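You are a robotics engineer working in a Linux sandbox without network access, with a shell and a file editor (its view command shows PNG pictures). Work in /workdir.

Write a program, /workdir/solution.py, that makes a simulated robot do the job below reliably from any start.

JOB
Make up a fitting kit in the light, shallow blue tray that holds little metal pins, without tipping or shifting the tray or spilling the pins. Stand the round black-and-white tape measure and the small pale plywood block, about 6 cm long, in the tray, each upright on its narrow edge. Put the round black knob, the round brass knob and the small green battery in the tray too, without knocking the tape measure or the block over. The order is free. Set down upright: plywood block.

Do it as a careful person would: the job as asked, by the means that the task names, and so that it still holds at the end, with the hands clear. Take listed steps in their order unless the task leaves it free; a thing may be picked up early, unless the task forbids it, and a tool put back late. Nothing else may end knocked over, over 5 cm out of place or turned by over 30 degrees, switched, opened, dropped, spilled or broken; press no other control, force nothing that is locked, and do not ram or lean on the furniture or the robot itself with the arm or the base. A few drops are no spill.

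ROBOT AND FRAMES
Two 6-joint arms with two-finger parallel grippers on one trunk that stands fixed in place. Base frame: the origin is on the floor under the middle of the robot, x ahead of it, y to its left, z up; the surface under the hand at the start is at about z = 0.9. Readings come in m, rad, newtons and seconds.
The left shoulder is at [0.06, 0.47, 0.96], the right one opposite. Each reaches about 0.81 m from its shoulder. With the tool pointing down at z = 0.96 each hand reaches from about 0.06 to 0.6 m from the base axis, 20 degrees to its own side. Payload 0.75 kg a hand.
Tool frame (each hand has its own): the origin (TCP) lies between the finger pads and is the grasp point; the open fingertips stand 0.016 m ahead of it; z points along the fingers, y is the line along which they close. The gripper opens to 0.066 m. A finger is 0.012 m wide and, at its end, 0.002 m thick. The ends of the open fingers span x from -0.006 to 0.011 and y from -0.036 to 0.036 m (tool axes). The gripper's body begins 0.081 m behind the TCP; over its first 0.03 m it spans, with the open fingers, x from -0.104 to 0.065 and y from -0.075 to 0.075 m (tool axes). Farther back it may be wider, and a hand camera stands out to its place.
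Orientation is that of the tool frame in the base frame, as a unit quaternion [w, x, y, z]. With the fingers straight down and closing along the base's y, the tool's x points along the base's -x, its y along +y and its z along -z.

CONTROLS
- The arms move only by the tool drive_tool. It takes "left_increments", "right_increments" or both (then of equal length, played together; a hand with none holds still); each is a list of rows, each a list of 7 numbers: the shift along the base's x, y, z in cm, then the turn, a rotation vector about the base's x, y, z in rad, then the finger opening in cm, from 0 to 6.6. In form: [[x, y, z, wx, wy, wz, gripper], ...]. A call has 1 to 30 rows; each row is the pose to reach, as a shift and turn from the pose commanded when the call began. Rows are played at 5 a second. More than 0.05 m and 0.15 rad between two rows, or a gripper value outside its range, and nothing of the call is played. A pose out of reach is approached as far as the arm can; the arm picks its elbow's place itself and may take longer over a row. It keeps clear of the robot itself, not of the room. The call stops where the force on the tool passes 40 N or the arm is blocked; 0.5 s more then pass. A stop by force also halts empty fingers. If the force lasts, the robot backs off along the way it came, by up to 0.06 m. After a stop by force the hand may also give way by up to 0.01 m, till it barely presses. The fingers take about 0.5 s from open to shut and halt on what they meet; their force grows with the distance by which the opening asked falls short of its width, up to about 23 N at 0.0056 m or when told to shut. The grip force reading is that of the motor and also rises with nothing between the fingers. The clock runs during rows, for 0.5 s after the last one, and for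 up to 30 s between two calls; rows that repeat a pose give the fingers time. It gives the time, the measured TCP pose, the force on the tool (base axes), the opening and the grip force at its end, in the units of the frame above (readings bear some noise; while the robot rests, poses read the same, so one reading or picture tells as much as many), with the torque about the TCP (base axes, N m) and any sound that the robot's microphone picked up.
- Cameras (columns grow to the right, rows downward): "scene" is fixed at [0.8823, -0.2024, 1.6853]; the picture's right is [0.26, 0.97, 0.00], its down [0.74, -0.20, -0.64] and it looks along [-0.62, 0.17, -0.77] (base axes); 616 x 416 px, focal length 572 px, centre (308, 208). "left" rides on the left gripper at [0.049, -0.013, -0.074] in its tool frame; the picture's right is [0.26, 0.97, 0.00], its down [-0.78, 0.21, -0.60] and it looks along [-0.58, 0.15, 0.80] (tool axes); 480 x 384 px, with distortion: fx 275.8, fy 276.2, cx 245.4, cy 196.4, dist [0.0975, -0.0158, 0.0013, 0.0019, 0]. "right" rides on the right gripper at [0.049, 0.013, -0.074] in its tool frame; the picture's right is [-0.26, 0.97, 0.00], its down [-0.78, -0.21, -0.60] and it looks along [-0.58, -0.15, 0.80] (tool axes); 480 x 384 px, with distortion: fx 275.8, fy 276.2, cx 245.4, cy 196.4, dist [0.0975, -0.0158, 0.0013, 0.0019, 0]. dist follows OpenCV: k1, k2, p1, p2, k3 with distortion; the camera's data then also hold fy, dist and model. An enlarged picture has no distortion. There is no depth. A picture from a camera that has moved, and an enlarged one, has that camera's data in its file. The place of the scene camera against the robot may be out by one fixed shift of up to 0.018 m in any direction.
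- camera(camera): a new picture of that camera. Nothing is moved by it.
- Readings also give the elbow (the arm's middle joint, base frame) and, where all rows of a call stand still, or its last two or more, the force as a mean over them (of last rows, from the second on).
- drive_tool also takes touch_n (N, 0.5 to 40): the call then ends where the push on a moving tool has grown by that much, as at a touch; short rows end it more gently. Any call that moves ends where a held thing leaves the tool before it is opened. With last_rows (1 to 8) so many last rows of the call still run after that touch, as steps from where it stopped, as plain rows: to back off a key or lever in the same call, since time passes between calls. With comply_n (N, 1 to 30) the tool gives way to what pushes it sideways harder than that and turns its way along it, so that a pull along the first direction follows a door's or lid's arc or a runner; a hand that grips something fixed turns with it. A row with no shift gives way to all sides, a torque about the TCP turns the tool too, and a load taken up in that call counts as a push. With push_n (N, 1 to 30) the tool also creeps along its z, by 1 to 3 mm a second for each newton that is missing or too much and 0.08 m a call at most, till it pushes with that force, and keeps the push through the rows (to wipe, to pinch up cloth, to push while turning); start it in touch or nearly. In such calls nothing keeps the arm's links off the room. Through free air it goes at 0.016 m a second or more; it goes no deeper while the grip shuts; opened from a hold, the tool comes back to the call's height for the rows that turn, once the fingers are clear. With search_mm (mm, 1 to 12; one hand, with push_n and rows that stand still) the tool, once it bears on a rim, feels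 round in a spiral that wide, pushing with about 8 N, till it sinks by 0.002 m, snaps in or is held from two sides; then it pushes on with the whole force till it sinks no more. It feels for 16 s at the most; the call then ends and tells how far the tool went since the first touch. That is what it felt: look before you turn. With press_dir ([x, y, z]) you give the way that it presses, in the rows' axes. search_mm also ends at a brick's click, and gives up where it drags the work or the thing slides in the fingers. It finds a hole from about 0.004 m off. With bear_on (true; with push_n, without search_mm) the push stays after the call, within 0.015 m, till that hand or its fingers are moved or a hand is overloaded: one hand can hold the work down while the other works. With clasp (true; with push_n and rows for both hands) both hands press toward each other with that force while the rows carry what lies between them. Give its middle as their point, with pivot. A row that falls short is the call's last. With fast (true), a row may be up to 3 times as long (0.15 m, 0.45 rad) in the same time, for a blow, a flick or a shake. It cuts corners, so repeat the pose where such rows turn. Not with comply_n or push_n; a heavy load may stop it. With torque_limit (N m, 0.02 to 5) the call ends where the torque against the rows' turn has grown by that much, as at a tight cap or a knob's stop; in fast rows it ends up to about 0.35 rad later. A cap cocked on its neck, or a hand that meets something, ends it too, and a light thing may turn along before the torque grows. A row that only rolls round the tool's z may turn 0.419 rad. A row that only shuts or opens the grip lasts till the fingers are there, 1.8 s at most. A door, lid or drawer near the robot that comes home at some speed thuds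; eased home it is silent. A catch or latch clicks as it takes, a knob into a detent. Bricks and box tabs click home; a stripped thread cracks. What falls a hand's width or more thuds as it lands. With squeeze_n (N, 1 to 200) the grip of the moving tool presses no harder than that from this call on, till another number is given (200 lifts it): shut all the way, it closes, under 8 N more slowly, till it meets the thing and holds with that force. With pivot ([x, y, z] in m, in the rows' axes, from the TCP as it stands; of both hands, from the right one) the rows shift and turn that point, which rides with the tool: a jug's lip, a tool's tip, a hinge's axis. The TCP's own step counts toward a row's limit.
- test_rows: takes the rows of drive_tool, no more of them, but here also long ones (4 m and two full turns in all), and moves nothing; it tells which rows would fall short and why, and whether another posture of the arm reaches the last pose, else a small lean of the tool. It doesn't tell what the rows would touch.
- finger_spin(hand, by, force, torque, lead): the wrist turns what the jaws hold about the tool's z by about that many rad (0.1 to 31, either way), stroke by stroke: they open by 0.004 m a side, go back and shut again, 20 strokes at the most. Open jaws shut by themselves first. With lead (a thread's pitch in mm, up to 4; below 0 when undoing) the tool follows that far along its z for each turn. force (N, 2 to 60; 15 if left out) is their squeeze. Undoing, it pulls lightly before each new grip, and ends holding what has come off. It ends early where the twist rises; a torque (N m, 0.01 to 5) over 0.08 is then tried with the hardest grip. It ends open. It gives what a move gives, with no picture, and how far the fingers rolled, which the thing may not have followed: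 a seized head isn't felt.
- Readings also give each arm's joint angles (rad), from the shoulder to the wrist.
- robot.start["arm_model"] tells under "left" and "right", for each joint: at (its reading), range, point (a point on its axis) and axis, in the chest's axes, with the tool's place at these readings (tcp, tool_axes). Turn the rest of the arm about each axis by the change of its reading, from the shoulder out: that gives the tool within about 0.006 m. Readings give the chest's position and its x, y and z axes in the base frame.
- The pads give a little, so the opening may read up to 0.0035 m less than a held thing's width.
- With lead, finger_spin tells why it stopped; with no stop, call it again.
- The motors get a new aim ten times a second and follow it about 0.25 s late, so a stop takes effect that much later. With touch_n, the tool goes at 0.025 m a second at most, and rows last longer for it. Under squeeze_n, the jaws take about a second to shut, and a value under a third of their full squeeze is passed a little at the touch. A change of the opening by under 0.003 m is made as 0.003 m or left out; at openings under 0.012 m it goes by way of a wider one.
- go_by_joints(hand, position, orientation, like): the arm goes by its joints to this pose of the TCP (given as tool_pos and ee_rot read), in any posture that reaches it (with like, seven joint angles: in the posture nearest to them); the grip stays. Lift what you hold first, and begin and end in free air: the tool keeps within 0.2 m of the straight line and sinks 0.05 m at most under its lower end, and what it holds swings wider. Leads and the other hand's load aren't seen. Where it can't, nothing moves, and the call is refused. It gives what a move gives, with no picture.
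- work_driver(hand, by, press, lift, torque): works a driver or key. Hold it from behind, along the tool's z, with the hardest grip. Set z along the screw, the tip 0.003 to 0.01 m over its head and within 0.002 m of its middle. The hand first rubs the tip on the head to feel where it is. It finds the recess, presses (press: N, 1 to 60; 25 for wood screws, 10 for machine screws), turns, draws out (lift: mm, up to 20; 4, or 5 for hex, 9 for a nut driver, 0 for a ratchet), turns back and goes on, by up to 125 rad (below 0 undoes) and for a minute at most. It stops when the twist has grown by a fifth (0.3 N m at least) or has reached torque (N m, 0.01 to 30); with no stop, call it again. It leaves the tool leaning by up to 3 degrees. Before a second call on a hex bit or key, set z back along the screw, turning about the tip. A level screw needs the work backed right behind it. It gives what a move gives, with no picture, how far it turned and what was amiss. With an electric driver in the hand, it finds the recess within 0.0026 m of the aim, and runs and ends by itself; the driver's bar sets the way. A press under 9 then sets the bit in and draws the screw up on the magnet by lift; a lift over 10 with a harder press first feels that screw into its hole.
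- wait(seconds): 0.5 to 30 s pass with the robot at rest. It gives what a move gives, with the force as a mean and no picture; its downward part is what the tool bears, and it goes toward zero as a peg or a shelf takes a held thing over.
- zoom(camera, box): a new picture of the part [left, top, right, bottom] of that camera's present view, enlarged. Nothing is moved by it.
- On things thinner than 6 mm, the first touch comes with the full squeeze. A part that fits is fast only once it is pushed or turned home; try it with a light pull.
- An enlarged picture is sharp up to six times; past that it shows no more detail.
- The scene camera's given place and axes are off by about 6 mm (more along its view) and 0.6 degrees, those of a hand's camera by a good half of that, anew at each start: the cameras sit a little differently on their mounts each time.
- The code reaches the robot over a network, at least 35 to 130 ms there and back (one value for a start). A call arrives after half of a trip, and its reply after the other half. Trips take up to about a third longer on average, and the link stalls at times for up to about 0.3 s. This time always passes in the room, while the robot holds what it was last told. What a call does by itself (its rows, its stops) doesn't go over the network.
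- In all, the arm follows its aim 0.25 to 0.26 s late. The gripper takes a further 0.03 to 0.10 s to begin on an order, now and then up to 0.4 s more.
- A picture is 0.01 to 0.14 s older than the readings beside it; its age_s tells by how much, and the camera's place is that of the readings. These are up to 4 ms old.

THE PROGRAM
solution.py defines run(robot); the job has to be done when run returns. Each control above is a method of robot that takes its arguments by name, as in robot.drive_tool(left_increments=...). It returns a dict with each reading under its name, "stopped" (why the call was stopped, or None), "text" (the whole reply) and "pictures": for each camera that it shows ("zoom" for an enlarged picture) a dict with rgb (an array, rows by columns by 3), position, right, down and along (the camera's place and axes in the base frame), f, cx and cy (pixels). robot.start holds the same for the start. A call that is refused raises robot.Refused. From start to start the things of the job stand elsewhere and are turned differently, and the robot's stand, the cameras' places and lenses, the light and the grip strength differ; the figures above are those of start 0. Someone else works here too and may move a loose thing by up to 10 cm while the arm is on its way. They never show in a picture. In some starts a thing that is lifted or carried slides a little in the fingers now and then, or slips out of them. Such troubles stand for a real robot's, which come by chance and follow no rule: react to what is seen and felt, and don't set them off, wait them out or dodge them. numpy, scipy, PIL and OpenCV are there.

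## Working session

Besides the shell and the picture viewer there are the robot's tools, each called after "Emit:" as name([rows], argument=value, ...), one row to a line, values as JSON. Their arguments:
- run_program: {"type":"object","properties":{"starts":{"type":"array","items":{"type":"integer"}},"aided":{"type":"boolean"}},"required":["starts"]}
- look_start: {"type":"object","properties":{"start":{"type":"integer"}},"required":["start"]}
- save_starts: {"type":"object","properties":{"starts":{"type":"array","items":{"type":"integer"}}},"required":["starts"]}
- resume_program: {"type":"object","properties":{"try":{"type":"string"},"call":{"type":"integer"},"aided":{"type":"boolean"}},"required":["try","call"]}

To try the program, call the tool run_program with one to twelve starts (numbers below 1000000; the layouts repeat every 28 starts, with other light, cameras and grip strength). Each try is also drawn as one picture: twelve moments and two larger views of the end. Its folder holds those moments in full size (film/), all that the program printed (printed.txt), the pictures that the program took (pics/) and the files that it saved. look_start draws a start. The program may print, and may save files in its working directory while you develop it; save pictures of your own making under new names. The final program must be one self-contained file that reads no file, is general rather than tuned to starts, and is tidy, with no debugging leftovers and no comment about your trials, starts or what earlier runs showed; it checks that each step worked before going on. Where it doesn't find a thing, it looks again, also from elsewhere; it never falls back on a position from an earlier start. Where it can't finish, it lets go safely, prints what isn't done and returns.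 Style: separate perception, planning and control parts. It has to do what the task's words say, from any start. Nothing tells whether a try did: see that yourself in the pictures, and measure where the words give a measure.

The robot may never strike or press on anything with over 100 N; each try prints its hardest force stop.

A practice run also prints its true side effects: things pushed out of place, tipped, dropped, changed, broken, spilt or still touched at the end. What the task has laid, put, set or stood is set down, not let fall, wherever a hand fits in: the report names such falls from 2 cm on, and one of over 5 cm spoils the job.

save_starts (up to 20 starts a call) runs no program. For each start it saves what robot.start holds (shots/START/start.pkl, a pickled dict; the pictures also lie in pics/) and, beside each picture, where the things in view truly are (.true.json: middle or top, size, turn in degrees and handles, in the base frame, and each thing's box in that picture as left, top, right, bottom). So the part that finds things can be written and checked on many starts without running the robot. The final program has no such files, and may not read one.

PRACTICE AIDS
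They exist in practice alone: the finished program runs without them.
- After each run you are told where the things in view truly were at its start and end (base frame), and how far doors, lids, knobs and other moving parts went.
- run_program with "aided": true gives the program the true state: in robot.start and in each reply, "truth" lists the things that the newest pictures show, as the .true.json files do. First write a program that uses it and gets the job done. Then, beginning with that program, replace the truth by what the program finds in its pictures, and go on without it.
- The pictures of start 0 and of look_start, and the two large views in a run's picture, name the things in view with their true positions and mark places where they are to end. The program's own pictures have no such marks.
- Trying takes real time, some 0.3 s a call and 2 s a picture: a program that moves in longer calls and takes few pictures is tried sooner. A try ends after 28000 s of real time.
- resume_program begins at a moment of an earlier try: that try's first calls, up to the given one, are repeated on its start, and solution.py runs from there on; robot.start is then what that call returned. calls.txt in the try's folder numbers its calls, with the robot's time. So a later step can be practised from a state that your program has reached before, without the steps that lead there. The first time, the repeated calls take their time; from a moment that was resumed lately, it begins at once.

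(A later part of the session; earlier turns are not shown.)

```bash
cd /workdir && cat src/10_shapes.py src/20_view.py
```

```text
# ======================================================================================
# Shapes. Each has its origin in the middle of its foot and its longest side along x.
# ======================================================================================

ROUND = 24
WALL = 3.5 * MM
RIM_HEIGHT = 35 * MM
FLOOR_HEIGHT = 3.2 * MM
PIN_HEIGHT = 5 * MM
TRAY_HALF = np.array([100, 65]) * MM


class Part:
    """A convex piece of a shape, of one colour."""

    def __init__(self, corners_mm, colour, creases_mm=None):
        self.corners = np.asarray(corners_mm, float) * MM
        self.planes = np.unique(ConvexHull(self.corners).equations.round(6), axis=0)
        self.colour = colour
        self.creases = None if creases_mm is None else np.asarray(creases_mm, float) * MM

    def moved(self, pose):
        creases = None if self.creases is None else transform(pose, self.creases) / MM
        return Part(transform(pose, self.corners) / MM, self.colour, creases)

    def entry(self, eye, points, grow=0.0):
        """Where the rays from the eye enter the part: 1 is at their points, infinity a miss."""
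        height = self.planes[:, :3] @ eye + self.planes[:, 3] - grow
        slope = (points - eye) @ self.planes[:, :3].T
        crossing = -height / np.where(np.abs(slope) < 1e-12, 1e-12, slope)
        enter = np.where(slope <= -1e-12, crossing, 0).max(1)
        leave = np.where(slope > -1e-12, crossing, np.inf).min(1)
        return np.where(enter < leave, enter, np.inf)

    def edges(self, eye):
        """Start and end of the edges to look for: the creases, or else the silhouette, clockwise."""
        if self.creases is not None:
            return self.creases[:, 0], self.creases[:, 1]
        ahead = -self.planes[np.argmax(self.planes[:, :3] @ eye + self.planes[:, 3]), :3]
        right = np.cross(ahead, np.eye(3)[np.argmin(np.abs(ahead))])
        seen = (self.corners - eye) @ np.array([right, np.cross(ahead, right), ahead]).T
        flat = (seen[:, :2] / np.maximum(seen[:, 2:], 1e-4)).astype(np.float32)
        ring = self.corners[cv2.convexHull(flat, returnPoints=False)[:, 0]]
        return ring, np.roll(ring, -1, axis=0)


class Shape:
    """A rigid thing made of convex parts, in one of the stances in which it can rest."""

    def __init__(self, parts, hold_mm=(0, 0, 0), symmetry=2, upright=np.eye(4)):
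        self.parts = parts
        self.colour = parts[0].colour
        self.hold = np.array(hold_mm) * MM  # where the pads belong
        self.symmetry = symmetry  # at how many turns about the vertical it looks the same
        self.upright = upright  # the frame of its upright stance within this one
        self.corners = np.vstack([part.corners for part in parts])
        self.low, self.high = self.corners.min(0), self.corners.max(0)
        self.middle = (self.low + self.high) / 2
        self.radius = length(self.corners - self.middle).max()

    def tipped(self, axis, degrees, symmetry):
        axes = turn_about(axis, degrees * DEG)
        corners = self.corners @ axes.T
        pose = make_pose(-corners.min(0) - np.ptp(corners, axis=0) * [0.5, 0.5, 0], axes)
        return Shape([part.moved(pose) for part in self.parts], transform(pose, self.hold[None])[0] / MM, symmetry, pose)

    def flat_distance(self, points):
        """How far points (in its frame) are outside the shape as seen from above; inside it is negative."""
        rounding = self.high[0] if self.symmetry == ROUND else 1 * MM
        x, y = (np.abs(points[..., axis]) - (self.high[axis] - rounding) for axis in (0, 1))
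        return np.hypot(np.maximum(x, 0), np.maximum(y, 0)) + np.minimum(np.maximum(x, y), 0) - rounding

    def ground_plan(self, below=np.inf):
        """Points on the ground that cover what there is of the shape under the given height."""
        corners = self.corners[self.corners[:, 2] < below]
        low, high = corners.min(0), corners.max(0)
        points = grid(*(np.linspace(low[axis], high[axis], 2 + int((high - low)[axis] / (9 * MM))) for axis in (0, 1)), [0.0])
        if self.symmetry == ROUND:
            points *= np.abs(points).max(1, keepdims=True) / np.maximum(length(points)[:, None], 1e-9)
        return points

    def entry(self, eye, points, grow=0.0):
        result = np.full(len(points), np.inf)
        rays = (points - eye) / length(points - eye)[:, None]
        near = length(np.cross(rays, self.middle - eye)) < self.radius + 2 * abs(grow)
        if near.any():
            result[near] = np.min([part.entry(eye, points[near], grow) for part in self.parts], axis=0)
        return result

    def outline(self, eye, spacing):
        """Points, tangents and colours along the edges that show from the eye (in the shape's frame)."""
        pieces = []
        for part in self.parts:
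            if part.colour is None:
                continue
            starts, ends = part.edges(eye)
            lengths = length(ends - starts)
            marks = np.concatenate([[0], np.cumsum(lengths)])
            along = np.arange(spacing / 2, marks[-1], spacing)
            edge = np.searchsorted(marks, along) - 1
            tangents = (ends - starts)[edge] / lengths[edge, None]
            points = starts[edge] + tangents * (along - marks[edge])[:, None]
            shows = part.entry(eye, points, -0.05 * MM) > 0.999
            for other in self.parts:
                if other is not part:
                    entry = other.entry(eye, points, -0.2 * MM)
                    shows &= np.isinf(entry) if other.colour in (part.colour, None) else entry > 1
                    if part.colour == "white" and other.colour == "black":
                        shows &= np.isfinite(entry)
            pieces.append((points[shows], tangents[shows], np.full(shows.sum(), part.colour)))
        return [np.concatenate(column) for column in zip(*pieces)]


def rounded_rectangle(half_x, half_y, radius, z, steps=4):
    angles = (np.arange(4)[:, None] + np.linspace(0, 1, steps)).ravel() * np.pi / 2
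    quadrants = np.repeat([[1, 1], [-1, 1], [-1, -1], [1, -1]], steps, axis=0)
    flat = quadrants * [half_x - radius, half_y - radius] + radius * np.c_[np.cos(angles), np.sin(angles)]
    return np.c_[flat, np.full(len(flat), z)]


def lathed(profile, steps=24):
    angles = np.arange(steps) * 2 * np.pi / steps
    return np.vstack([np.c_[r * np.cos(angles), r * np.sin(angles), np.full(steps, z)] for r, z in profile])


def bevelled_box(half_x, half_y, radius, profile):
    return np.vstack([rounded_rectangle(half_x - inset, half_y - inset, radius - inset / 2, z) for inset, z in profile])


def tray_shape():
    return Shape([Part(bevelled_box(100.2, 65.2, 11.3, [(1.7, 0.1), (0.1, 3.1), (0, 33.1), (1.4, 34.2)]), "blue")])


def tray_walls():
    x, y = TRAY_HALF / MM
    return Shape([Part(grid(xs, ys, [0, RIM_HEIGHT / MM]), "blue") for side in (-1, 1)
                  for xs, ys in (([-x, x], side * np.array([y - 3, y])), (side * np.array([x - 3, x]), [-y, y]))])


def block_shape():
    corners = grid([-30, 30], [-9, 9], [0, 50])
    creases = [(a, b) for a in corners for b in corners if (a != b).sum() == 1 and (a <= b).all()]
    return Shape([Part(corners, "wood", creases)], (0, 0, 36))


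def battery_shape():
    return Shape([Part(bevelled_box(24, 13, 2.8, [(1.4, 0.2), (0, 1.9), (0, 14.9), (1.4, 16.6)]), "green")], (0, 0, 8.4))


def knob_shape(colour):
    return Shape([Part(lathed([(6, 16), (15.9, 22.3), (16, 28.8), (10, 31), (2, 32)]), colour),
                  Part(lathed([(8, 0), (8, 0.6), (5.5, 7)], 12), colour),
                  Part(lathed([(5.5, 6.5), (5.8, 17)], 12), colour)], (0, 0, 25.5), ROUND)


def tape_shape():
    arc = np.linspace(0, 180, 15) * DEG
    case = [[x, side * y, z] for inset, y in ((0, 13.2), (1.4, 15.4)) for side in (-1, 1)
            for x, z in [*zip((35.3 - inset) * np.cos(arc) - 0.6, 32.9 + (35.3 - inset) * np.sin(arc)),
                         (36.5 - inset, 2 + inset), (34.5 - inset, inset), (inset - 35.3, 2 + inset), (inset - 33.3, inset)]]
    discs = [lathed([(26.8, side * 12), (26.8, side * 18), (26, side * 18.7)])[:, [0, 2, 1]] + [-2, 0, 35] for side in (-1, 1)]
    button = lathed([(9.5, -3), (9, 2.5), (5, 5)], 10) @ turn_about(1, 36 * DEG).T + [20.5, 0, 61.5]
    return Shape([Part(case, "black"), *(Part(disc, "white") for disc in discs), Part(button, None)], (-1, 0, 44), 1)


def finger_pair(opening):
    """Both fingers, in the tool's frame."""
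    blade = np.array([[x, y, 16.25] for x in (-1.5, 8.4) for y in (0, 1.8)] + [[x, y, -45] for x in (-23.1, 20.85) for y in (6, 28.3)])
    knuckle = np.array([[x, y, z] for y in (-3, 24) for x, z in ((17, -21), (28, -30), (32, -45), (30, -80), (-17, -80), (-13, -45))])
    return Shape([Part((corners + [0, opening / 2 / MM, 0]) * [1, side, 1], colour)
                  for side in (-1, 1) for corners, colour in ((blade, "black"), (knuckle, None))])


def hand_body(hand):
    """The finger rail, the wrist, the hand camera and the housing opposite it, in the tool's frame."""
    camera_y = -14 if hand == "left" else 14
    boxes = [([-35, 35], [-75, 75], [-111, -81]), ([-35, 35], [-35, 35], [-230, -81]),
             ([36, 67], [camera_y - 16, camera_y + 16], [-111, -70]), ([-104, -35], [-25, 25], [-135, -86])]
    return Shape([Part(grid(*box), "black") for box in boxes])


def arm_links(shoulder, elbow, wrist):
    """A generous hull of the upper arm and of the forearm, in the base frame."""
    cube = grid(*[[-32, 32]] * 3)
    return Shape([Part(np.vstack([start / MM + cube, end / MM + cube]), "black") for start, end in ((shoulder, elbow), (elbow, wrist))])


@dataclass(eq=False)
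class Thing:
    """Something to be found: its stances, the upright one first, and in which of them it stays where."""
    name: str
    stances: list
    mass: float = 0.0
    must_stand: bool = False
    shape: Shape = None
    stay: "Stay" = None

    @property
    def pose(self):
        return self.stay.pose

    @property
    def middle(self):
        return transform(self.pose, self.shape.middle[None])[0]

    @property
    def stands(self):
        return self.shape is self.stances[0] and tilt_of(self.pose) < 8 * DEG


def kit_things():
    tape, block, battery = tape_shape(), block_shape(), battery_shape()
    knobs = [(colour, knob_shape(colour), mass) for colour, mass in (("brass", 0.06), ("black", 0.03))]
    return [Thing("tape measure", [tape, tape.tipped(0, 90, 1), tape.tipped(0, -90, 1), tape.tipped(1, -90, 1)], 0.18, must_stand=True),
            Thing("plywood block", [block, block.tipped(0, 90, 2), block.tipped(1, 90, 2)], 0.03, must_stand=True),
            Thing("battery", [battery, battery.tipped(0, 90, 2), battery.tipped(1, 90, 2)], 0.045),
            *(Thing(f"{colour} knob", [knob, knob.tipped(1, 70.5, 1), knob.tipped(1, 180, ROUND)], mass) for colour, knob, mass in knobs)]


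# ======================================================================================
# Perception, part 1: finding a shape in one picture.
# Colours are reckoned as multiples of the bench's colour, which takes out light and cast.
# ======================================================================================

# Per colour: the mix of red, green and blue that drops on leaving it, and the least drop that counts.
EDGE_CUES = {
    "blue": ((-1, 0, 1), 0.06),
    "green": ((-0.5, 1, -0.5), 0.05),
    "brass": ((1, 0, -1), 0.07),
    "black": ((-0.15, -0.25, -0.6), 0.06),
    "white": ((0.15, 0.25, 0.6), 0.12),
    "wood": (None, 0.014),
}
MAP_MARGIN = 50
FOUND_DOUBT = np.diag(np.square([8 * MM, 8 * MM, 4 * MM, 2 * DEG, 2 * DEG, 10 * DEG]))
TUMBLED_DOUBT = np.diag(np.square([6 * MM, 6 * MM, 5 * MM, 10 * DEG, 10 * DEG, 10 * DEG]))


def has_colour(pixels, colour):
    red, green, blue = np.moveaxis(pixels, -1, 0)
    if colour == "blue":
        return (blue > 1.6 * red) & (blue > 1.2 * green) & (blue - red > 0.14)
    if colour == "green":
        return (green > 1.3 * red) & (green > 1.15 * blue) & (green > 0.15)
    if colour == "brass":
        return (blue < 0.68 * green) & (green > 0.6 * red) & (red > 0.85 * green) & (red > 0.3)
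    if colour == "black":
        return (pixels.max(-1) < 0.6) & (blue - red < 0.16) & (blue > 0.9 * red - 0.01) & (green < 1.15 * blue + 0.02)
    return (red > 0.3) & (blue > 0.68 * red) & (blue < 1.3 * red) & (green > 0.8 * red) & (green < 1.2 * red)


def edge_cues(pixels, colour):
    """Channels in which an edge of that colour shows. Glossy black is told from dark blue and green by their hue."""
    mix = EDGE_CUES[colour][0]
    if mix is None:
        return pixels
    cues = [pixels @ np.float32(mix)]
    if colour == "black":
        red, other = pixels[..., 0], pixels[..., 1:].max(-1)
        cues.append(-0.9 * np.maximum((other - red) / (other + red + 0.15), 0))
    return np.stack(cues, -1)


def edge_strength(drops, colour):
    """How plainly these drops of the cues mark an edge; from 1 on it counts. Wood may be lighter or darker than the bench."""
    mix, least = EDGE_CUES[colour]
    return (np.hypot(drops.mean(-1), 0.7 * (drops[..., 0] - drops[..., 2])) if mix is None else drops.max(-1)) / least


class View:
    """A picture with its lens, and the best estimate of where it was taken from."""

    def __init__(self, picture, bench_colour, pose, source=None, fixtures=()):
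        self.image = picture["rgb"].astype(np.float32) / np.float32(bench_colour)
        self.size = np.array(self.image.shape[1::-1])
        self.focal = np.array([picture["f"], picture.get("fy", picture["f"])])
        self.centre = np.array([picture["cx"], picture["cy"]]) - 0.5
        self.distortion = np.array(picture.get("dist", np.zeros(5)), float)
        self.pose = pose
        self.source = source  # the camera's name and its arm's joint readings
        self.fixtures = fixtures  # (shape, pose) of the robot's own parts

    @property
    def eye(self):
        return self.pose[:3, 3]

    def project(self, points):
        local = (points - self.eye) @ self.pose[:3, :3]
        x, y = np.moveaxis(local[..., :2] / np.maximum(local[..., 2:], 1e-4), -1, 0)
        k1, k2, p1, p2, _ = self.distortion
        a, b = np.clip(x, -1.2, 1.2), np.clip(y, -1.2, 1.2)
        square = a * a + b * b
        gain = 1 + square * (k1 + k2 * square)
        return self.centre + self.focal * np.stack([x * gain + 2 * p1 * a * b + p2 * (square + 2 * a * a),
                                                    y * gain + 2 * p2 * a * b + p1 * (square + 2 * b * b)], -1)

    def on_level(self, pixels, z):
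        """The points at height z that show at these pixels; those above the horizon come out far away."""
        flat = ((pixels - self.centre) / self.focal).reshape(-1, 1, 2)
        flat = cv2.undistortPoints(flat, np.eye(3), self.distortion)[:, 0]
        rays = np.c_[flat, np.ones(len(flat))] @ self.pose[:3, :3].T
        return self.eye + rays * ((z - self.eye[2]) / np.minimum(rays[:, 2:], -1e-3))

    def frames(self, pixels, border=3):
        return ((pixels >= border) & (pixels <= self.size - 1 - border)).all(-1)

    def pixels_per_metre(self, point):
        return self.focal[0] / max((point - self.eye) @ self.pose[:3, 2], 0.03)

    def sample(self, pixels):
        table = np.float32(pixels).reshape(len(pixels), -1, 2)
        colours = cv2.remap(self.image, table, None, cv2.INTER_LINEAR, borderMode=cv2.BORDER_REPLICATE)
        return colours.reshape(pixels.shape[:-1] + (3,))

    def shows(self, points, others, colour=None):
        """Which points are in the picture, with no other (shape, pose) in front, and none of that colour behind."""
        shows = self.frames(self.project(points))
        for shape, pose in [*self.fixtures, *others]:
            local = transform(inverse(pose), np.vstack([self.eye, points]))
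            entry = shape.entry(local[0], local[1:], 1.5 * MM)
            shows &= np.isinf(entry) if shape.colour == colour else entry > 1
        return shows

    def outline(self, shape, pose, others=(), samples=130):
        eye = transform(inverse(pose), self.eye[None])[0]
        spacing = 2 * np.pi * shape.radius / samples
        points, tangents, colours = shape.outline(eye, spacing)
        points, tangents = transform(pose, points), tangents @ pose[:3, :3].T
        shows = self.shows(points, others, shape.colour)
        points, tangents, colours = points[shows], tangents[shows], colours[shows]
        pixels = self.project(points)
        steps = (self.project(points + 0.01 * spacing * tangents) - pixels) * 100
        extents = np.maximum(length(steps), 1e-6)
        return Outline(points, pixels, steps[:, ::-1] * [1, -1] / extents[:, None], extents, colours,
                       shows.mean() if len(shows) else 0.0)

    def edge_offsets(self, outline, reach):
        """How far (pixels, along its normal) the likeliest edge is from each point, and whether there is one."""
        across = np.arange(-reach - 3, reach + 4)
        drops = np.zeros((len(outline.pixels), len(across)))
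        for colour in np.unique(outline.colours):
            chosen = outline.colours == colour
            normals = outline.normals[chosen, None, None]
            along = np.arange(-5, 6) if colour == "wood" else np.arange(-1, 2)
            profiles = self.sample(outline.pixels[chosen, None, None] + normals * across[:, None, None]
                                   + normals[..., ::-1] * [1, -1] * along[:, None]).mean(2)
            drops[chosen] = edge_strength(ndimage.correlate1d(edge_cues(profiles, colour), [0.3, 0.7, 0, -0.7, -0.3], axis=1), colour)
        before, here, after = drops[:, 2:-4], drops[:, 3:-3], drops[:, 4:-2]
        merit = np.minimum(here, 4 + 0.1 * here) * np.exp(-(across[3:-3] / reach) ** 2)
        merit *= (here >= before) & (here > after) & (here > 1)
        best = np.arange(len(merit)), merit.argmax(1)
        bend = np.minimum(before[best] - 2 * here[best] + after[best], -1e-6)
        return across[3:-3][best[1]] + np.clip((before[best] - after[best]) / (2 * bend), -1, 1), merit[best] > 0

    def search_maps(self, colour, shrink):
        """For 16 directions of the outward normal, how much each pixel of the shrunk picture looks like an
        edge of that colour; and which pixels have enough of the colour around them."""
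        small = cv2.resize(self.image, None, fx=1 / shrink, fy=1 / shrink, interpolation=cv2.INTER_AREA)
        cues, margin = edge_cues(small, colour), (MAP_MARGIN, MAP_MARGIN + 1)
        y, x = np.mgrid[-6:7, -6:7]
        maps = np.zeros((16,) + small.shape[:2], np.float32)
        for index, angle in enumerate(np.arange(8) * np.pi / 8):
            across, along = x * np.cos(angle) + y * np.sin(angle), y * np.cos(angle) - x * np.sin(angle)
            kernel = -across * np.exp(-across ** 2 / 1.3 - along ** 2 / (18 if colour == "wood" else 3))
            drops = cv2.filter2D(cues, -1, kernel / kernel[kernel > 0].sum()).reshape(cues.shape)
            if colour == "wood":
                drops -= cv2.blur(drops, (9, 9))
            maps[index], maps[index + 8] = (np.clip(edge_strength(side * drops, colour) / 2 - 0.2, 0, 1) for side in (1, -1))
        maps *= maps > 0.8 * maps.max(0)
        return ([np.pad((cv2.dilate(m, None) + cv2.blur(m, (3, 3))) / 2, margin) for m in maps],
                np.pad(cv2.blur(np.float32(has_colour(small, colour)), (25, 25)) > 0.1, margin))

    def colour_share(self, shape, pose, others):
        """The share of the shape's main part that shows in its own colour."""
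        main = shape.parts[0]
        middle = main.corners.mean(0)
        points = np.vstack([middle + (main.corners - middle) * scale for scale in (0.5, 0.7, 0.88)])
        eye = transform(inverse(pose), self.eye[None])[0]
        for part in shape.parts[1:]:
            if part.colour != main.colour:
                points = points[part.entry(eye, points) > 1]
        points = transform(pose, points)
        points = points[self.shows(points, others)]
        return has_colour(self.sample(self.project(points)), main.colour).mean() if len(points) else 0.0


@dataclass
class Outline:
    points: np.ndarray
    pixels: np.ndarray
    normals: np.ndarray
    extents: np.ndarray
    colours: np.ndarray
    share_in_view: float


@dataclass
class Match:
    """A shape's pose as one picture has it, and what that picture tells about twists of this pose."""
    shape: Shape
    pose: np.ndarray
    information: np.ndarray
    support: float
    colour_share: float
    share_in_view: float

    @property
    def quality(self):
        return self.support * min(1.0, self.colour_share / 0.7) * min(1.0, 0.7 + self.share_in_view / 2)


def fit_shape(view, shape, guess, doubt, others, reach):
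    """Slide the shape's outline onto edges within `reach` of it; `doubt` is the covariance of the guess's twist."""
    pose, swell = guess, 0.0
    scale = view.pixels_per_metre(transform(guess, shape.middle[None])[0])
    tolerance = max(1.0, 0.5 * MM * scale)
    prior = np.linalg.inv(block_diag(doubt, (0.25 * tolerance) ** 2))
    for share in (1, 0.6, 0.35, 0.2, 0):
        outline = view.outline(shape, pose, others)
        if len(outline.points) < 12:
            return Match(shape, guess, np.zeros((6, 6)), 0.0, 0.0, 0.0)
        window = int(np.clip(share * reach * scale, 2 * tolerance + 0.5, 30))
        offsets, found = view.edge_offsets(outline, window)
        by_shift = np.stack([((view.project(outline.points + 1e-5 * axis) - outline.pixels) * outline.normals).sum(1)
                             for axis in np.eye(3)], 1) / 1e-5
        slopes = np.c_[by_shift, np.cross(outline.points - pose[:3, 3], by_shift), np.ones(len(offsets))]
        worth = np.minimum(outline.extents / (8 * tolerance), 1) * found / (0.3 * tolerance) ** 2
        gone, step = np.append(twist_between(guess, pose), swell), np.zeros(7)
        for width in np.geomspace(window, max(0.7 * tolerance, window / 5), 5):
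            weights = worth / (1 + ((offsets - swell - slopes @ step) / width) ** 2) ** 2
            normal = slopes.T @ (slopes * weights[:, None])
            step = np.linalg.solve(normal + prior, slopes.T @ (weights * (offsets - swell)) - prior @ gone)
        close = found & (np.abs(offsets - slopes[:, :6] @ step[:6]) < 1.2 * tolerance)
        pose, swell = twisted(pose, step), swell + step[6]
    information = normal[:6, :6] - np.outer(normal[6, :6], normal[6, :6]) / (normal[6, 6] + prior[6, 6])
    return Match(shape, pose, information, np.average(close, weights=outline.extents),
                 view.colour_share(shape, pose, others), outline.share_in_view)


def scan_for_shape(view, search_maps, shape, poses, within):
    """Slide the outlines of the poses, all at one spot, over the picture, as far as `within` metres on
    their level. Gives the best (score, shape, pose) for each."""
    middle = transform(poses[0], shape.middle[None])[0]
    shrink = max(1, round(shape.radius * view.pixels_per_metre(middle) / 24))
    around = view.project(middle + within * np.c_[grid([-1, 1], [-1, 1]), np.zeros(4)])
    low, high = np.maximum(around.min(0), 0) // shrink, np.minimum(around.max(0), view.size - 1) // shrink
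    if (high <= low).any() or (middle - view.eye) @ view.pose[:3, 2] < 2 * shape.radius:
        return []
    (left, top), (width, height) = low.astype(int), (high - low + 1).astype(int)
    maps, coloured = search_maps(shape.colour, shrink)
    allowed = coloured[top + MAP_MARGIN:, left + MAP_MARGIN:][:height, :width].ravel()
    if not allowed.any():
        return []
    places = view.on_level((grid(np.arange(height), np.arange(width))[:, ::-1] + low + 0.5) * shrink - 0.5, middle[2])
    allowed = allowed & (np.abs(places - middle).max(1) <= within)
    results = []
    for pose in poses:
        eye = transform(inverse(pose), view.eye[None])[0]
        points, tangents, colours = shape.outline(eye, shape.radius / 9)
        points, tangents = transform(pose, points[colours == shape.colour]), tangents[colours == shape.colour] @ pose[:3, :3].T
        pixels = view.project(points)
        steps = view.project(points + 1e-4 * tangents) - pixels
        directions = np.round(np.arctan2(-steps[:, 0], steps[:, 1]) * 8 / np.pi).astype(int) % 16
        corners = np.clip(np.round((pixels - view.project(middle)) / shrink), -MAP_MARGIN, MAP_MARGIN) + low + MAP_MARGIN
        weights = np.float32(length(steps) / length(steps).sum())
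        scores = sum(weight * maps[direction, y:y + height, x:x + width]
                     for weight, direction, (x, y) in zip(weights, directions, corners.astype(int))).ravel() * allowed
        results.append((scores.max(), shape, shifted(pose, places[scores.argmax()] - middle)))
    return results


def search_for_shape(view, stances, centre, span, others):
    """The likeliest matches, best first, for a thing that rests within `span` of the centre, turned any way."""
    cells = int(np.ceil(span / (0.075 * length(centre - view.eye) + 5 * MM)))
    offsets = (2 * np.arange(cells) + 1 - cells) * span / cells
    search_maps, matches = cache(view.search_maps), []
    for shape in stances:
        yaws = [0.0] if shape.symmetry == ROUND else np.arange(0, 360 / shape.symmetry, 10) * DEG
        hits = [hit for spot in centre + grid(offsets, offsets, [0.0])
                for hit in scan_for_shape(view, search_maps, shape, level_pose(spot, yaws), 1.1 * span / cells)]
        tried = []
        for score, _, pose in sorted(hits, key=lambda hit: -hit[0]):
            if score < 0.2 or len(tried) == 6:
                break
            if all(length(twist_between(pose, other) * [100, 100, 100, 4, 4, 4]) > 1 for other in tried):
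                tried.append(pose)
                matches.append(fit_shape(view, shape, pose, FOUND_DOUBT, others, 6 * MM))
    return sorted(matches, key=lambda match: -match.quality)
```

```bash
cd /workdir/work && cat ed.py rec.py dev.py summ.py ana.py && cat replay.py && cat ex4.py && ls ../runs
```

```text
def sub(fn,a,b,cnt=1):
    fn='/workdir/src/'+fn; s=open(fn).read(); assert a in s,(fn,a); open(fn,'w').write(s.replace(a,b,cnt))
def between(fn,a,b,new):
    fn='/workdir/src/'+fn; s=open(fn).read(); i=s.index(a); j=s.index(b,i) if b else len(s); open(fn,'w').write(s[:i]+new+s[j:])

# ---- dev recorder ----
import pickle as _pk, time as _tm
class _Rec:
    def __init__(s, r):
        s._r=r; s.start=r.start; s.Refused=r.Refused; s._f=open('log.pkl','wb'); s._n=0
        s._put('start',{},r.start)
    def _put(s,n,k,o):
        o=dict(o)
        if 'pictures' in o:
            import cv2
            P={}
            for c,p in dict(o['pictures']).items():
                p=dict(p); p['png']=cv2.imencode('.png',p.pop('rgb'))[1]; P[c]=p
            o['pictures']=P
        _pk.dump((n,k,o),s._f); s._f.flush(); s._n+=1
    def note(s,tag,**k): s._put('note',dict(tag=tag,**k),{})
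    def __getattr__(s,n):
        f=getattr(s._r,n)
        def g(**k):
            t=_tm.time(); o=f(**k); s._put(n,dict(k,_real=_tm.time()-t),o); return o
        return g

# ---- dev hooks ----
_run=run
def run(robot):
    r=_Rec(robot); t0=_tm.time(); c0=_tm.process_time()
    def wrap(cls,name,before=None,after=None):
        f=getattr(cls,name); f=getattr(f,'_orig',f)
        def g(self,*a,**k):
            if before: before(self,*a,**k)
            o=f(self,*a,**k)
            if after: after(o,self,*a,**k)
            return o
        g._orig=f; setattr(cls,name,g)
    est=lambda lk:{t.name:(t.stances.index(t.shape),t.pose.copy(),t.stay.confirmed) for t in [lk.tray]+lk.things if t.stay}
    wrap(Lookout,'track_all',after=lambda o,s,h=None:r.note('track',hand=h,est=est(s),errors=s.survey.errors.copy(),mounts=dict(s.survey.mounts),moved=[t.name for t in o]))
    wrap(Lookout,'confirm',after=lambda o,s,t,v,**k:r.note('confirm',name=t.name,cam=v and v.source[0],ok=o))
    wrap(Lookout,'search',after=lambda o,s,t,*a,**k:r.note('search',name=t.name,ok=o,est=est(s).get(t.name)))
    wrap(Lookout,'track_load',before=lambda s,a:r.note('load0',load=a.load_pose),after=lambda o,s,a:r.note('load',name=a.load.name,tool=a.pose,load=a.load_pose,width=a.width))
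    wrap(Job,'carry_out',before=lambda s,t:r.note('transfer',name=t.thing.name,hand=t.grip.hand,grip=t.grip.pose,source=t.source,target=t.target,into=t.into_tray,pins=np.uint8(s.lookout.pins.distances/MM),layout=[(k.thing.name,k.pose,k.cost) for k in s.planner.layout]))
    wrap(Job,'release',before=lambda s,a:r.note('release',name=a.load.name,tool=a.pose,load=a.load_pose,width=a.width))
    wrap(Arm,'follow',after=lambda o,s,poses,speed,learn=True:r.note('move',hand=s.hand,err=twist_between(poses[-1],s.pose),speed=speed,learn=learn,trim=s.trim.copy(),pose=s.pose))
    wrap(Arm,'set_opening',after=lambda o,s,w:r.note('open',hand=s.hand,to=w,width=s.width))
    try: _run(r)
    except Exception:
        import traceback; print(traceback.format_exc()[-1500:])
    r.camera(camera='scene'); print('real',round(_tm.time()-t0),'cpu',round(_tm.process_time()-c0))
from lib import *
SN={'tray':'tray','tape measure':'tape','black knob':'blk','brass knob':'brs','plywood block':'ply','battery':'bat'}
for run in sum([sorted(glob.glob('../runs/'+a),key=lambda s:(len(s),s)) for a in sys.argv[1:]],[]):
    L=loadq(run)
    if len(L)<100: continue
    T={}; n=-1; out=[]; cur=None; held=False; rel=None; tool=None; pend=None; tray0=None; falses=[]
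    for i,(name,k,o) in enumerate(L):
        n+=name!='note'
        for x in o.get('truth',[]):
            if x['name'] in NAMES and 'centre' in x:
                nm=NAMES[x['name']]; v=np.array([*np.array(x['centre'])*1000,x.get('yaw',0),x.get('tilt',0)])
                if nm in T:
                    d=v-T[nm]; d[3]=wrapped(d[3],360)*('knob' not in nm)
                    if pend==nm and name=='drive_tool': out.append(f'drop{d[:3].round().astype(int)}t{T[nm][4]:.0f}>{v[4]:.0f}'.replace('  ',' ')); pend=None; T[nm]=v
                    elif nm==cur and held: T[nm]=v
                    elif np.abs(d).max()>1.9: out.append(f'#{n}:{SN[nm].upper()}{d.round().astype(int).tolist()}'.replace(' ','')); T[nm]=v
                else: T[nm]=v
        if name=='drive_tool' and o['stopped']: out.append(f"#{n}:STOP({o['stopped'][30:60]})")
        if name=='note':
            g=k['tag']
            if g=='transfer': cur=k['name']; out.append(f"\n   #{n} {SN[cur]} {k['hand'][0]}{round(np.arccos(-k['grip'][2,2])/DEG)}{'' if k['into'] else ' STOPOVER'} c{[round(float(c),1) for _,_,c in k['layout']]}".replace(', ',','))
            if g=='open' and k['to']==0: held=True; rel=None; out.append(f"w{k['width']*1000:.1f}")
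            if g=='release': held=False; pend=cur
            if g=='move' and held and cur in T:
                r=(T[cur][:3]-k['pose'][:3,3]*1000)@k['pose'][:3,:3]
                if rel is None: rel=r
                elif length(r-rel)>3.5: out.append(f'#{n}:slide{(r-rel).round().astype(int).tolist()}t{T[cur][4]:.0f}'.replace(' ','')); rel=r
            if g=='confirm' and k['ok'] is False: out.append(f"-{SN[k['name']]}{k['cam'][0]}{n}")
            if g=='search' and n>32: out.append(f"#{n}:search({SN[k['name']]},{k['ok']},{k['est'] and k['est'][0]})")
    print(run[8:],' '.join(out))
from lib import *
run=sys.argv[1]; lo=float(sys.argv[2]) if len(sys.argv)>2 else 0; hi=float(sys.argv[3]) if len(sys.argv)>3 else 1e9
show=set((sys.argv[4] if len(sys.argv)>4 else 'truth,transfer,release,open,track,search,load').split(','))
L=loadq(run); T={}; t=0; n=0; TT={}
SN={'tray':'tray','tape measure':'tape','black knob':'blk','brass knob':'brs','plywood block':'ply','battery':'bat'}
for name,k,o in L:
    if name!='note':
        n+=1; t=o.get('time_s',t)
    on=lo<=n-1<=hi
    for x in o.get('truth',[]):
        if x['name'] in NAMES and 'centre' in x:
            nm=NAMES[x['name']]; v=np.array([*np.array(x['centre'])*1000,x.get('yaw',0),x.get('tilt',0)])
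            if nm in T and np.abs(v-T[nm]).max()>0.9 and on and 'truth' in show: print(f'#{n-1} TRUE {nm}',v,'d',v-T[nm])
            if nm not in T or np.abs(v-T[nm]).max()>0.9: T[nm]=v
            TT[nm]=tpose(x)
    if name=='drive_tool' and on and 'drive' in show:
        h='left' if 'left_increments' in k else 'right'
        print(f'#{n-1} drive',h,len(k[h+'_increments']),np.array(o[h+'_tool_pos'])*1000,np.array(o[h+'_wrist_force']),o[h+'_width'],o['stopped'])
    if name in('camera','zoom') and on and 'pic' in show: print(f'#{n-1}',name,k)
    if name=='note' and on and k['tag'] in show:
        g=k['tag']
        if g=='transfer': print(f'#{n-1} TRANSFER',k['name'],k['hand'],'into' if k['into'] else 'STOPOVER','src',k['source'][:3,3]*1000,'tgt',k['target'][:3,3]*1000,round(yaw_of(k['target'])/DEG),'lean',round(np.arccos(-k['grip'][2,2])/DEG))
        elif g in('release','load'):
            P=k['tool']@k['load']; print(f'#{n-1}',g,k['name'],P[:3,3]*1000,'mid',transform(P,SH[k['name']].middle[None])[0]*1000,'tilt',round(tilt_of(P)/DEG,1),'w',round(k['width']*1000,1), 'slide',twist_between(l0,k['load'])*[1e3,1e3,1e3,57,57,57] if g=='load' else '')
        elif g=='load0': l0=k['load']
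        elif g=='open': print(f'#{n-1} open',k['hand'],round(k['to']*1000,1),round(k['width']*1000,1))
        elif g=='move': print(f'#{n-1} move',k['hand'],k['speed'],k['pose'][:3,3]*1000,'err',k['err']*[1e3,1e3,1e3,57,57,57])
        elif g=='track': print(f'#{n-1} track',k['hand'],'moved',k['moved'],' '.join(f"{SN[a]}{'' if c else '?'}{s or ''}{(P[:3,3]-TT[a][:3,3])*1000}" for a,(s,P,c) in k['est'].items() if a in TT))
        elif g=='search': print(f'#{n-1} search',k['name'],k['ok'],k['est'] and (k['est'][0],k['est'][1][:3,3]*1000))
        elif g=='confirm': print(f'#{n-1} confirm',k['name'],k['cam'],k['ok'])
    if name=='note' and k['tag']=='load0': l0=k['load']
if 'time' in show:
    import collections; R=collections.defaultdict(list)
    for name,k,o in L:
        if '_real' in k: R[name].append(k['_real'])
    print({a:(len(b),round(sum(b))) for a,b in R.items()})
from lib import *
class Fake:
    def __init__(s,st): s.start=st; s.queue=[]
    def camera(s,**k): return s.queue.pop(0)
    def zoom(s,**k): return s.queue.pop(0)
def dec(o):
    for p in o.get('pictures',{}).values():
        if 'rgb' not in p: p['rgb']=cv2.imdecode(p['png'],1)
    return o
def runs(args): return sum([sorted(glob.glob('../runs/'+a),key=lambda s:(len(s),s)) for a in args],[])
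def replay(run):
    """yields (n,i,L,lookout,truth) with the lookout set to the newest logged estimate"""
    L=loadq(run)
    if len(L)<150: return
    r=Fake(dec(L[0][2])); job=Job(r); lk=job.lookout; sv=job.survey; n=-1; T={}; ready=False; by={t.name:t for t in [lk.tray]+lk.things}; lk.by=by; lk.job=job
    for i,(name,k,o) in enumerate(L):
        n+=name!='note'
        for x in o.get('truth',[]):
            if x['name'] in NAMES and 'centre' in x: T[NAMES[x['name']]]=x
        if name=='drive_tool':
            for a in job.arms.values(): a.read(o)
        if name=='note' and k['tag']=='track':
            ready=True; sv.errors=k['errors'].copy(); sv.mounts=dict(k['mounts']); lk.finger_support=dict.fromkeys(HANDS,2)
            for t in by.values(): t.stay=None
            for a,(s,P,c) in k['est'].items(): by[a].shape=by[a].stances[s]; by[a].stay=Stay(P,P,None,c)
            lk.off=(lk.tray.pose-tpose(T['tray']))[:3,3] if 'tray' in T else np.zeros(3)
        if name=='note' and k['tag']=='transfer': cur=k
        if name=='note' and k['tag']=='open':
            a=job.arms[k['hand']]
            if k['to']==0: a.load=by[cur['name']]; a.load.stay=None; a.load_pose=inverse(cur['grip']); lk.grip=cur['grip']
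            else: a.load=None
        if ready: yield n,i,L,lk,T
def showfit(v,shape,pose,oc,size=300,label=''):
    ol=v.outline(shape,pose,oc); mid=transform(pose,shape.middle[None])[0]; c=v.project(mid); sc=v.pixels_per_metre(mid); r=min(sc*shape.radius*1.25,230); k=size/2/r
    tol=max(1,.5*MM*sc); im=cv2.warpAffine(np.clip(v.image**.7*[210,200,190],0,255).astype(np.uint8),np.array([[k,0,size/2-k*c[0]],[0,k,size/2-k*c[1]]]),(size,size),flags=cv2.INTER_CUBIC)
    if len(ol.pixels):
        off,f=v.edge_offsets(ol,int(2*tol+.5))
        for u,a,b in zip(ol.pixels,off,f): cv2.circle(im,tuple(((u-c)*k+size/2).round().astype(int)),1,(0,255,0) if b and abs(a)<1.2*tol else (255,200,0) if b else (255,0,0),-1)
    cv2.putText(im,label,(2,12),0,.42,(255,255,0),1); return im

def run(robot):
    np.set_printoptions(precision=1,suppress=True)
    st=dict(robot.start); st.setdefault('arm_model',AM); st.setdefault('chest position',CP)
    for h in ('right','left'):
        K=Kinematics(st,h); q=K.from_reading(st[h+'_joint angles']); C=K.forward(q)
        def go(P,n,hold=1):
            nonlocal C,q
            tw=twist_between(C,P); rows=[[*map(float,tw*s*[100,100,100,1,1,1]),0 if h=='right' else 6.6] for s in [*np.linspace(0,1,n+1)[1:]]+[1]*hold]
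            o=robot.drive_tool(**{h+'_increments':rows}); q=K.from_reading(o[h+'_joint angles']); C=K.forward(q) if o['stopped'] else P
            u=K.chain(q)[1][4]-K.shoulder; u/=length(u)
            return f"{q[2]-K.straight:.2f}:{np.dot(o[h+'_wrist_force'],u):.0f}{'!' if o['stopped'] else ''}"
        if h=='left': go(make_pose([.5,.3,1.08],tool_axes(-.3,0)),15)
        else: print(go(shifted(C,[-.008,-.008,.02]),4),go(shifted(C,[-.008,-.008,.02]),4))
        def at(b):
            u=C[:3,3]-C[:3,2]*K.hand-K.shoulder; return shifted(C,u/length(u)*(.6058*np.cos(b/2)-length(u)))
        print(h,'out',[go(at(b),3) for b in (.45,.35,.28)])
        print(h,'in',[go(at(b),3) for b in (.36,.44,.52,.6,.68,.76,.84,.92,1.05)])
        print(h,'out',[go(at(b),3) for b in (.9,.8,.7,.6,.5,.42,.35)])
        print(h,'fast in',go(at(1.0),3))
AM={'left': {'at': [1.04266, 0.21171, 0.0, 1.08874, -0.00017, 1.85406, 1.04126], 'range': [[-3.05433, 3.05433], [-1.81514, 1.22173], [0.0, 0.0], [0.03491, 3.10669], [-3.05433, 3.05433], [-1.8326, 2.19911], [-3.05433, 3.05433]], 'point': [[0.06, 0.47, -0.048], [0.06, 0.47, 0.0], [0.06, 0.47, 0.0], [0.1211, 0.3653, 0.2808], [0.2182, 0.1988, 0.3342], [0.2668, 0.1155, 0.3609], [0.2661, 0.1167, 0.2562]], 'axis': [[0.0, 0.0, -1.0], [0.8638, 0.5039, 0.0], [0.0, 0.0, 0.0], [0.8638, 0.5039, 0.0], [-0.4856, 0.8324, -0.2671], [0.8637, 0.5039, 0.0001], [0.0063, -0.0112, 0.9999]], 'slides': [False, False, False, False, False, False, False], 'tcp': [0.2656, 0.1178, 0.1612], 'tool_axes': [[-1.0, 0.0005, 0.0056], [0.0006, 0.9999, 0.0112], [-0.0056, 0.0112, -0.9999]]}, 'right': {'at': [0.87598, 0.14626, 0.0, 1.17653, -0.00157, 1.82788, 0.87232], 'range': [[-3.05433, 3.05433], [-1.81514, 1.22173], [0.0, 0.0], [0.03491, 3.10669], [-3.05433, 3.05433], [-1.8326,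 2.19911], [-3.05433, 3.05433]], 'point': [[0.06, -0.47, -0.0481], [0.06, -0.47, 0.0], [0.06, -0.47, 0.0], [0.1257, -0.3911, 0.2881], [0.2499, -0.2422, 0.3372], [0.3119, -0.1677, 0.3617], [0.3114, -0.1686, 0.257]], 'axis': [[0.0, 0.0, 1.0], [-0.7681, 0.6403, 0.0], [0.0, 0.0, 0.0], [-0.7681, 0.6403, 0.0], [0.6207, 0.7447, 0.2453], [-0.7679, 0.6406, -0.0015], [-0.0048, -0.0081, -1.0]], 'slides': [False, False, False, False, False, False, False], 'tcp': [0.3111, -0.1694, 0.162], 'tool_axes': [[-1.0, -0.0025, 0.004], [-0.0025, 1.0, -0.0081], [-0.004, -0.0081, -1.0]]}}
CP=[0.0, 0.0001, 0.9599]
003_start0
004_start0
005_start1
005_start14
005_start16
005_start2
005_start27
005_start3
005_start5
005_start6
006_start5
007_start0
007_start1
007_start10
007_start11
007_start12
007_start2
007_start3
007_start4
007_start6
007_start7
007_start8
007_start9
008_start6
```

```bash
cd /workdir/work && cat ../runs/008_start6/printed.txt | head -30; cat lib.py; python summ.py '007_*'
```

```text
0.42:35 0.44:29
right out ['0.44:27', '0.36:-37', '0.29:-36']
right in ['0.34:-26!', '0.41:-35!', '0.49:-34!', '0.58:38', '0.67:35', '0.75:33', '0.83:31', '0.91:29', '1.04:27']
right out ['0.91:-27', '0.80:-29', '0.71:-30', '0.60:-33', '0.51:-36', '0.42:-38', '0.35:-37']
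right fast in 0.99:26
left out ['0.46:-34', '0.37:-35', '0.29:-30']
left in ['0.35:30', '0.43:38', '0.52:36', '0.60:34', '0.68:30', '0.76:30', '0.84:28', '0.91:26', '1.05:23']
left out ['0.92:-24', '0.82:-28', '0.72:-29', '0.61:-31', '0.52:-33', '0.44:-35', '0.37:-35']
left fast in 1.00:25
import glob as _g
for _f in sorted(_g.glob('/workdir/src/*.py')): exec(compile(open(_f).read(),_f,'exec'))
from common import loadq,load,sheet,start,truth,allstarts
import pickle,glob,time,sys,os
np.set_printoptions(linewidth=220,suppress=True,precision=1)
def given(p): return make_pose(p['position'],Rotation.from_matrix(np.c_[p['right'],p['down'],p['along']]).as_matrix())
def toolpose(o,h): w,x,y,z=o[h+'_ee_rot']; return make_pose(o[h+'_tool_pos'],Rotation.from_quat([x,y,z,w]).as_matrix())
NAMES={'hardware tray':'tray','tape measure':'tape measure','black knob':'black knob','cabinet knob':'brass knob','plywood sample':'plywood block','fresh battery':'battery'}
def tpose(t): return make_pose([*t['centre'][:2],t['foot_top_z'][0]],turn_about(2,(t['yaw']+(90 if t['name']=='plywood sample' else 0))*DEG))
def truths(o): return {NAMES[t['name']]:tpose(t) for t in o.get('truth',[]) if t['name'] in NAMES and 'centre' in t}
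def draw(view,items,k=1):
    im=np.clip(view.image*[190,178,165],0,255).astype(np.uint8)
    if k!=1: im=cv2.resize(im,None,fx=k,fy=k,interpolation=cv2.INTER_CUBIC)
    for sh,P,c in items:
        for u in view.outline(sh,P,samples=90).pixels: cv2.circle(im,tuple(((u+.5)*k-.5).round().astype(int)),0 if k==1 else 1,c,-1)
    return im
def bench(p):
    x=p['rgb'][::2,::2].reshape(-1,3).astype(float); x=x[(x[:,0]>x[:,2])&(x[:,2]>.65*x[:,0])]; l=x.sum(1); a,b=np.percentile(l,[60,90]); return np.median(x[(l>=a)&(l<=b)],0)
def pair(w):
    return finger_pair(w)
def dview(d):
    v=View(dict(d['pic'],rgb=cv2.imdecode(d['png'],1)),d['bc'],d['pose'])
    if 'mount' in d: v.fixtures=[(pair(d['w']),d['pose']@inverse(d['mount']))]
    return v
SH={'tray':tray_shape(),'tape measure':tape_shape(),'black knob':knob_shape('black'),'brass knob':knob_shape('brass'),'plywood block':block_shape(),'battery':battery_shape()}
007_start2 
   #61 brs r30 c[0.7,1.2,1.1,1.5,3.6] w30.5 drop[0 0 0]t1>0 
   #105 blk l30 c[1.1,1.1,1.7,3.7] #115:BLK[105,-34,-3,0,70] -blks117 -blkl117 -blks126 #128:search(blk,True,1) 
   #131 blk r5 STOPOVER c[8.4,1.2,1.7,3.7] -blkr139 w30.5 #152:slide[2,4,1]t71 drop[1 0 0]t73>70 
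   #179 blk l20 c[5.4,1.1,1.7,3.7] #198:BLK[0,-1,2,0,0] w30.5 #200:slide[0,-5,2]t69 drop[ 7 -1 -10]t67>70 
   #228 ply l0 c[1.0,1.7,3.8] w16.8 #249:slide[5,5,-1]t1 drop[0 0 0]t1>0 
   #277 bat l35 c[1.6,4.7] w24.9 #296:slide[-1,8,2]t3 drop[0 0 0]t1>0 
   #325 tape r25 STOPOVER c[4.5] w31.6 #346:STOP( the force on the tool passed ) #356:STOP( the force on the tool passed )
007_start3 
   #59 bat l30 c[1.1,0.9,1.2,4.0,4.3] w25.0 #87:STOP(the force on the tool passed i) #88:STOP(the force on the tool passed i)
007_start6 
   #59 blk r25 c[0.9,0.4,1.2,1.1,0.8] w30.5 #87:STOP( the force on the tool passed ) #88:STOP( the force on the tool passed )
007_start7 
   #64 bat l5 STOPOVER c[4.2,0.8,0.7,1.8,0.3] w24.9 #82:slide[-5,-2,0]t1 drop[ 0 0 -1]t0>0 
   #111 bat r35 STOPOVER c[4.2,0.8,0.8,1.6,0.3] w24.9 #131:slide[2,-3,2]t0 drop[ 0 0 -1]t0>0 
   #158 bat r35 c[1.4,0.8,0.8,1.6,0.3] w24.9 #177:slide[1,3,2]t4 drop[-1 0 -2]t4>0 
   #207 blk r20 c[0.8,0.8,1.7,0.4] w30.7 #228:slide[-4,1,4]t0 drop[1 0 0]t0>0 
   #255 brs r25 c[0.7,1.8,0.4] w30.4 #273:slide[-10,-5,6]t0 drop[0 0 0]t0>0 
   #300 ply r35 c[1.8,0.4] w16.8 #320:slide[5,-3,-1]t1 drop[0 0 0]t1>0 
   #347 tape r10 c[0.4] w31.6 #369:slide[-7,0,-2]t0 drop[0 0 0]t0>1 -tapes392 #397:search(tape,True,0)
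007_start8 
   #68 blk l35 c[1.3,1.0,0.6,1.5,1.4] #78:BLK[-11,69,0,0,0] -blks80 -blkl80 -blks89 #91:search(blk,True,0) 
   #91 blk l35 c[1.3,1.0,0.6,1.5,1.3] w30.4 drop[0 0 0]t0>0 
   #137 bat l20 c[1.0,0.5,1.4,1.3] w25.0 -blkl163 drop[ 0 0 -3]t1>0 
   #181 brs r30 c[0.6,1.4,1.4] w30.4 -blkr209 drop[1 0 0]t0>0 
   #228 tape r55 c[1.6,1.4] w31.6 drop[ 0 0 -2]t2>1 
   #279 ply l5 c[1.3] w16.8 #301:slide[4,3,-2]t1 drop[0 0 0]t1>0
007_start9 
   #63 bat l10 c[0.9,1.0,1.3,1.9,0.9] w24.9 #85:slide[-2,-4,1]t0 drop[0 0 0]t0>0 
   #111 brs r45 c[0.9,1.4,2.0,1.0] w30.4 #132:STOP(: the held thing left the tool) drop[0 0 0]t0>0 
   #142 brs r45 c[0.9,1.3,2.0,1.0] w30.7 drop[ 1 0 -7]t0>0 
   #193 blk l35 c[1.2,2.2,0.9] w30.4 #231:BAT[2,0,0,0,0] drop[0 0 0]t1>0 
   #243 ply l35 c[2.1,1.0] -brsl250 w16.8 drop[0 0 0]t0>0 
   #289 tape r45 c[1.0] w31.6 drop[ 1 2 -3]t6>1 -tapes333 #338:search(tape,False,0) -tapel344 #344:search(tape,False,0)
007_start10 
   #59 bat l30 c[1.0,1.1,0.5,1.9,0.4] w24.9 #80:slide[-4,-1,1]t1 drop[ 0 0 -1]t0>1 
   #106 brs r25 c[1.8,0.6,1.8,0.5] w30.7 #127:slide[3,-4,4]t1 #145:TRAY[1,2,0,0,0] drop[0 0 0]t0>0 
   #157 blk r20 c[0.6,1.7,0.5] w30.7 #176:slide[1,-4,0]t1 drop[ 0 0 -2]t1>0 
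   #206 ply l25 c[1.8,0.5] w16.8 #227:slide[5,3,2]t2 -blkl235 drop[0 0 0]t0>0 
   #256 tape r15 c[0.5] w31.6 #275:slide[6,-4,5]t1 drop[-1 0 -2]t2>1
007_start11 
   #62 brs r10 c[0.7,0.9,0.5,1.2,0.3] w30.4 #91:slide[4,-2,0]t1 drop[0 0 0]t1>0 
   #108 bat l10 c[0.9,0.5,1.1,0.3] w25.0 #126:slide[3,-3,1]t1 drop[0 0 0]t0>0 
   #153 blk r20 c[0.5,1.1,0.3] w30.4 drop[0 0 0]t0>0 
   #198 ply l5 c[1.2,0.3] w16.6 #216:slide[1,-5,-1]t0 drop[0 0 0]t1>0 
   #244 tape r20 c[0.3] #263:TAPE[2,0,0,-1,0] w31.7 #274:slide[0,0,4]t5 drop[ 0 2 -5]t8>1 
   #290 tape r10 c[0.3] -blkr298 -blkl307 #307:search(blk,False,0) -blkl310 #310:search(blk,False,0) -blkr313 #313:search(blk,False,0) -blkr315 #315:search(blk,False,0) #326:search(blk,False,0) -blkl328 #328:search(blk,False,0) -blkl331 #331:search(blk,False,0) -blkr334 #334:search(blk,False,0) 
   #337 tape r10 c[0.3] -blkr345 #356:TAPE[2,1,0,0,0] w31.7 drop[ 0 0 -2]t4>1 -blkl387 #387:search(blk,False,0) -blkl390 #390:search(blk,False,0) -blkr393 #393:search(blk,False,0) -blkr395 #395:search(blk,False,0) #406:search(blk,False,0) -blkl408 #408:search(blk,False,0) -blkl411 #411:search(blk,False,0) -blkr414 #414:search(blk,False,0)
```

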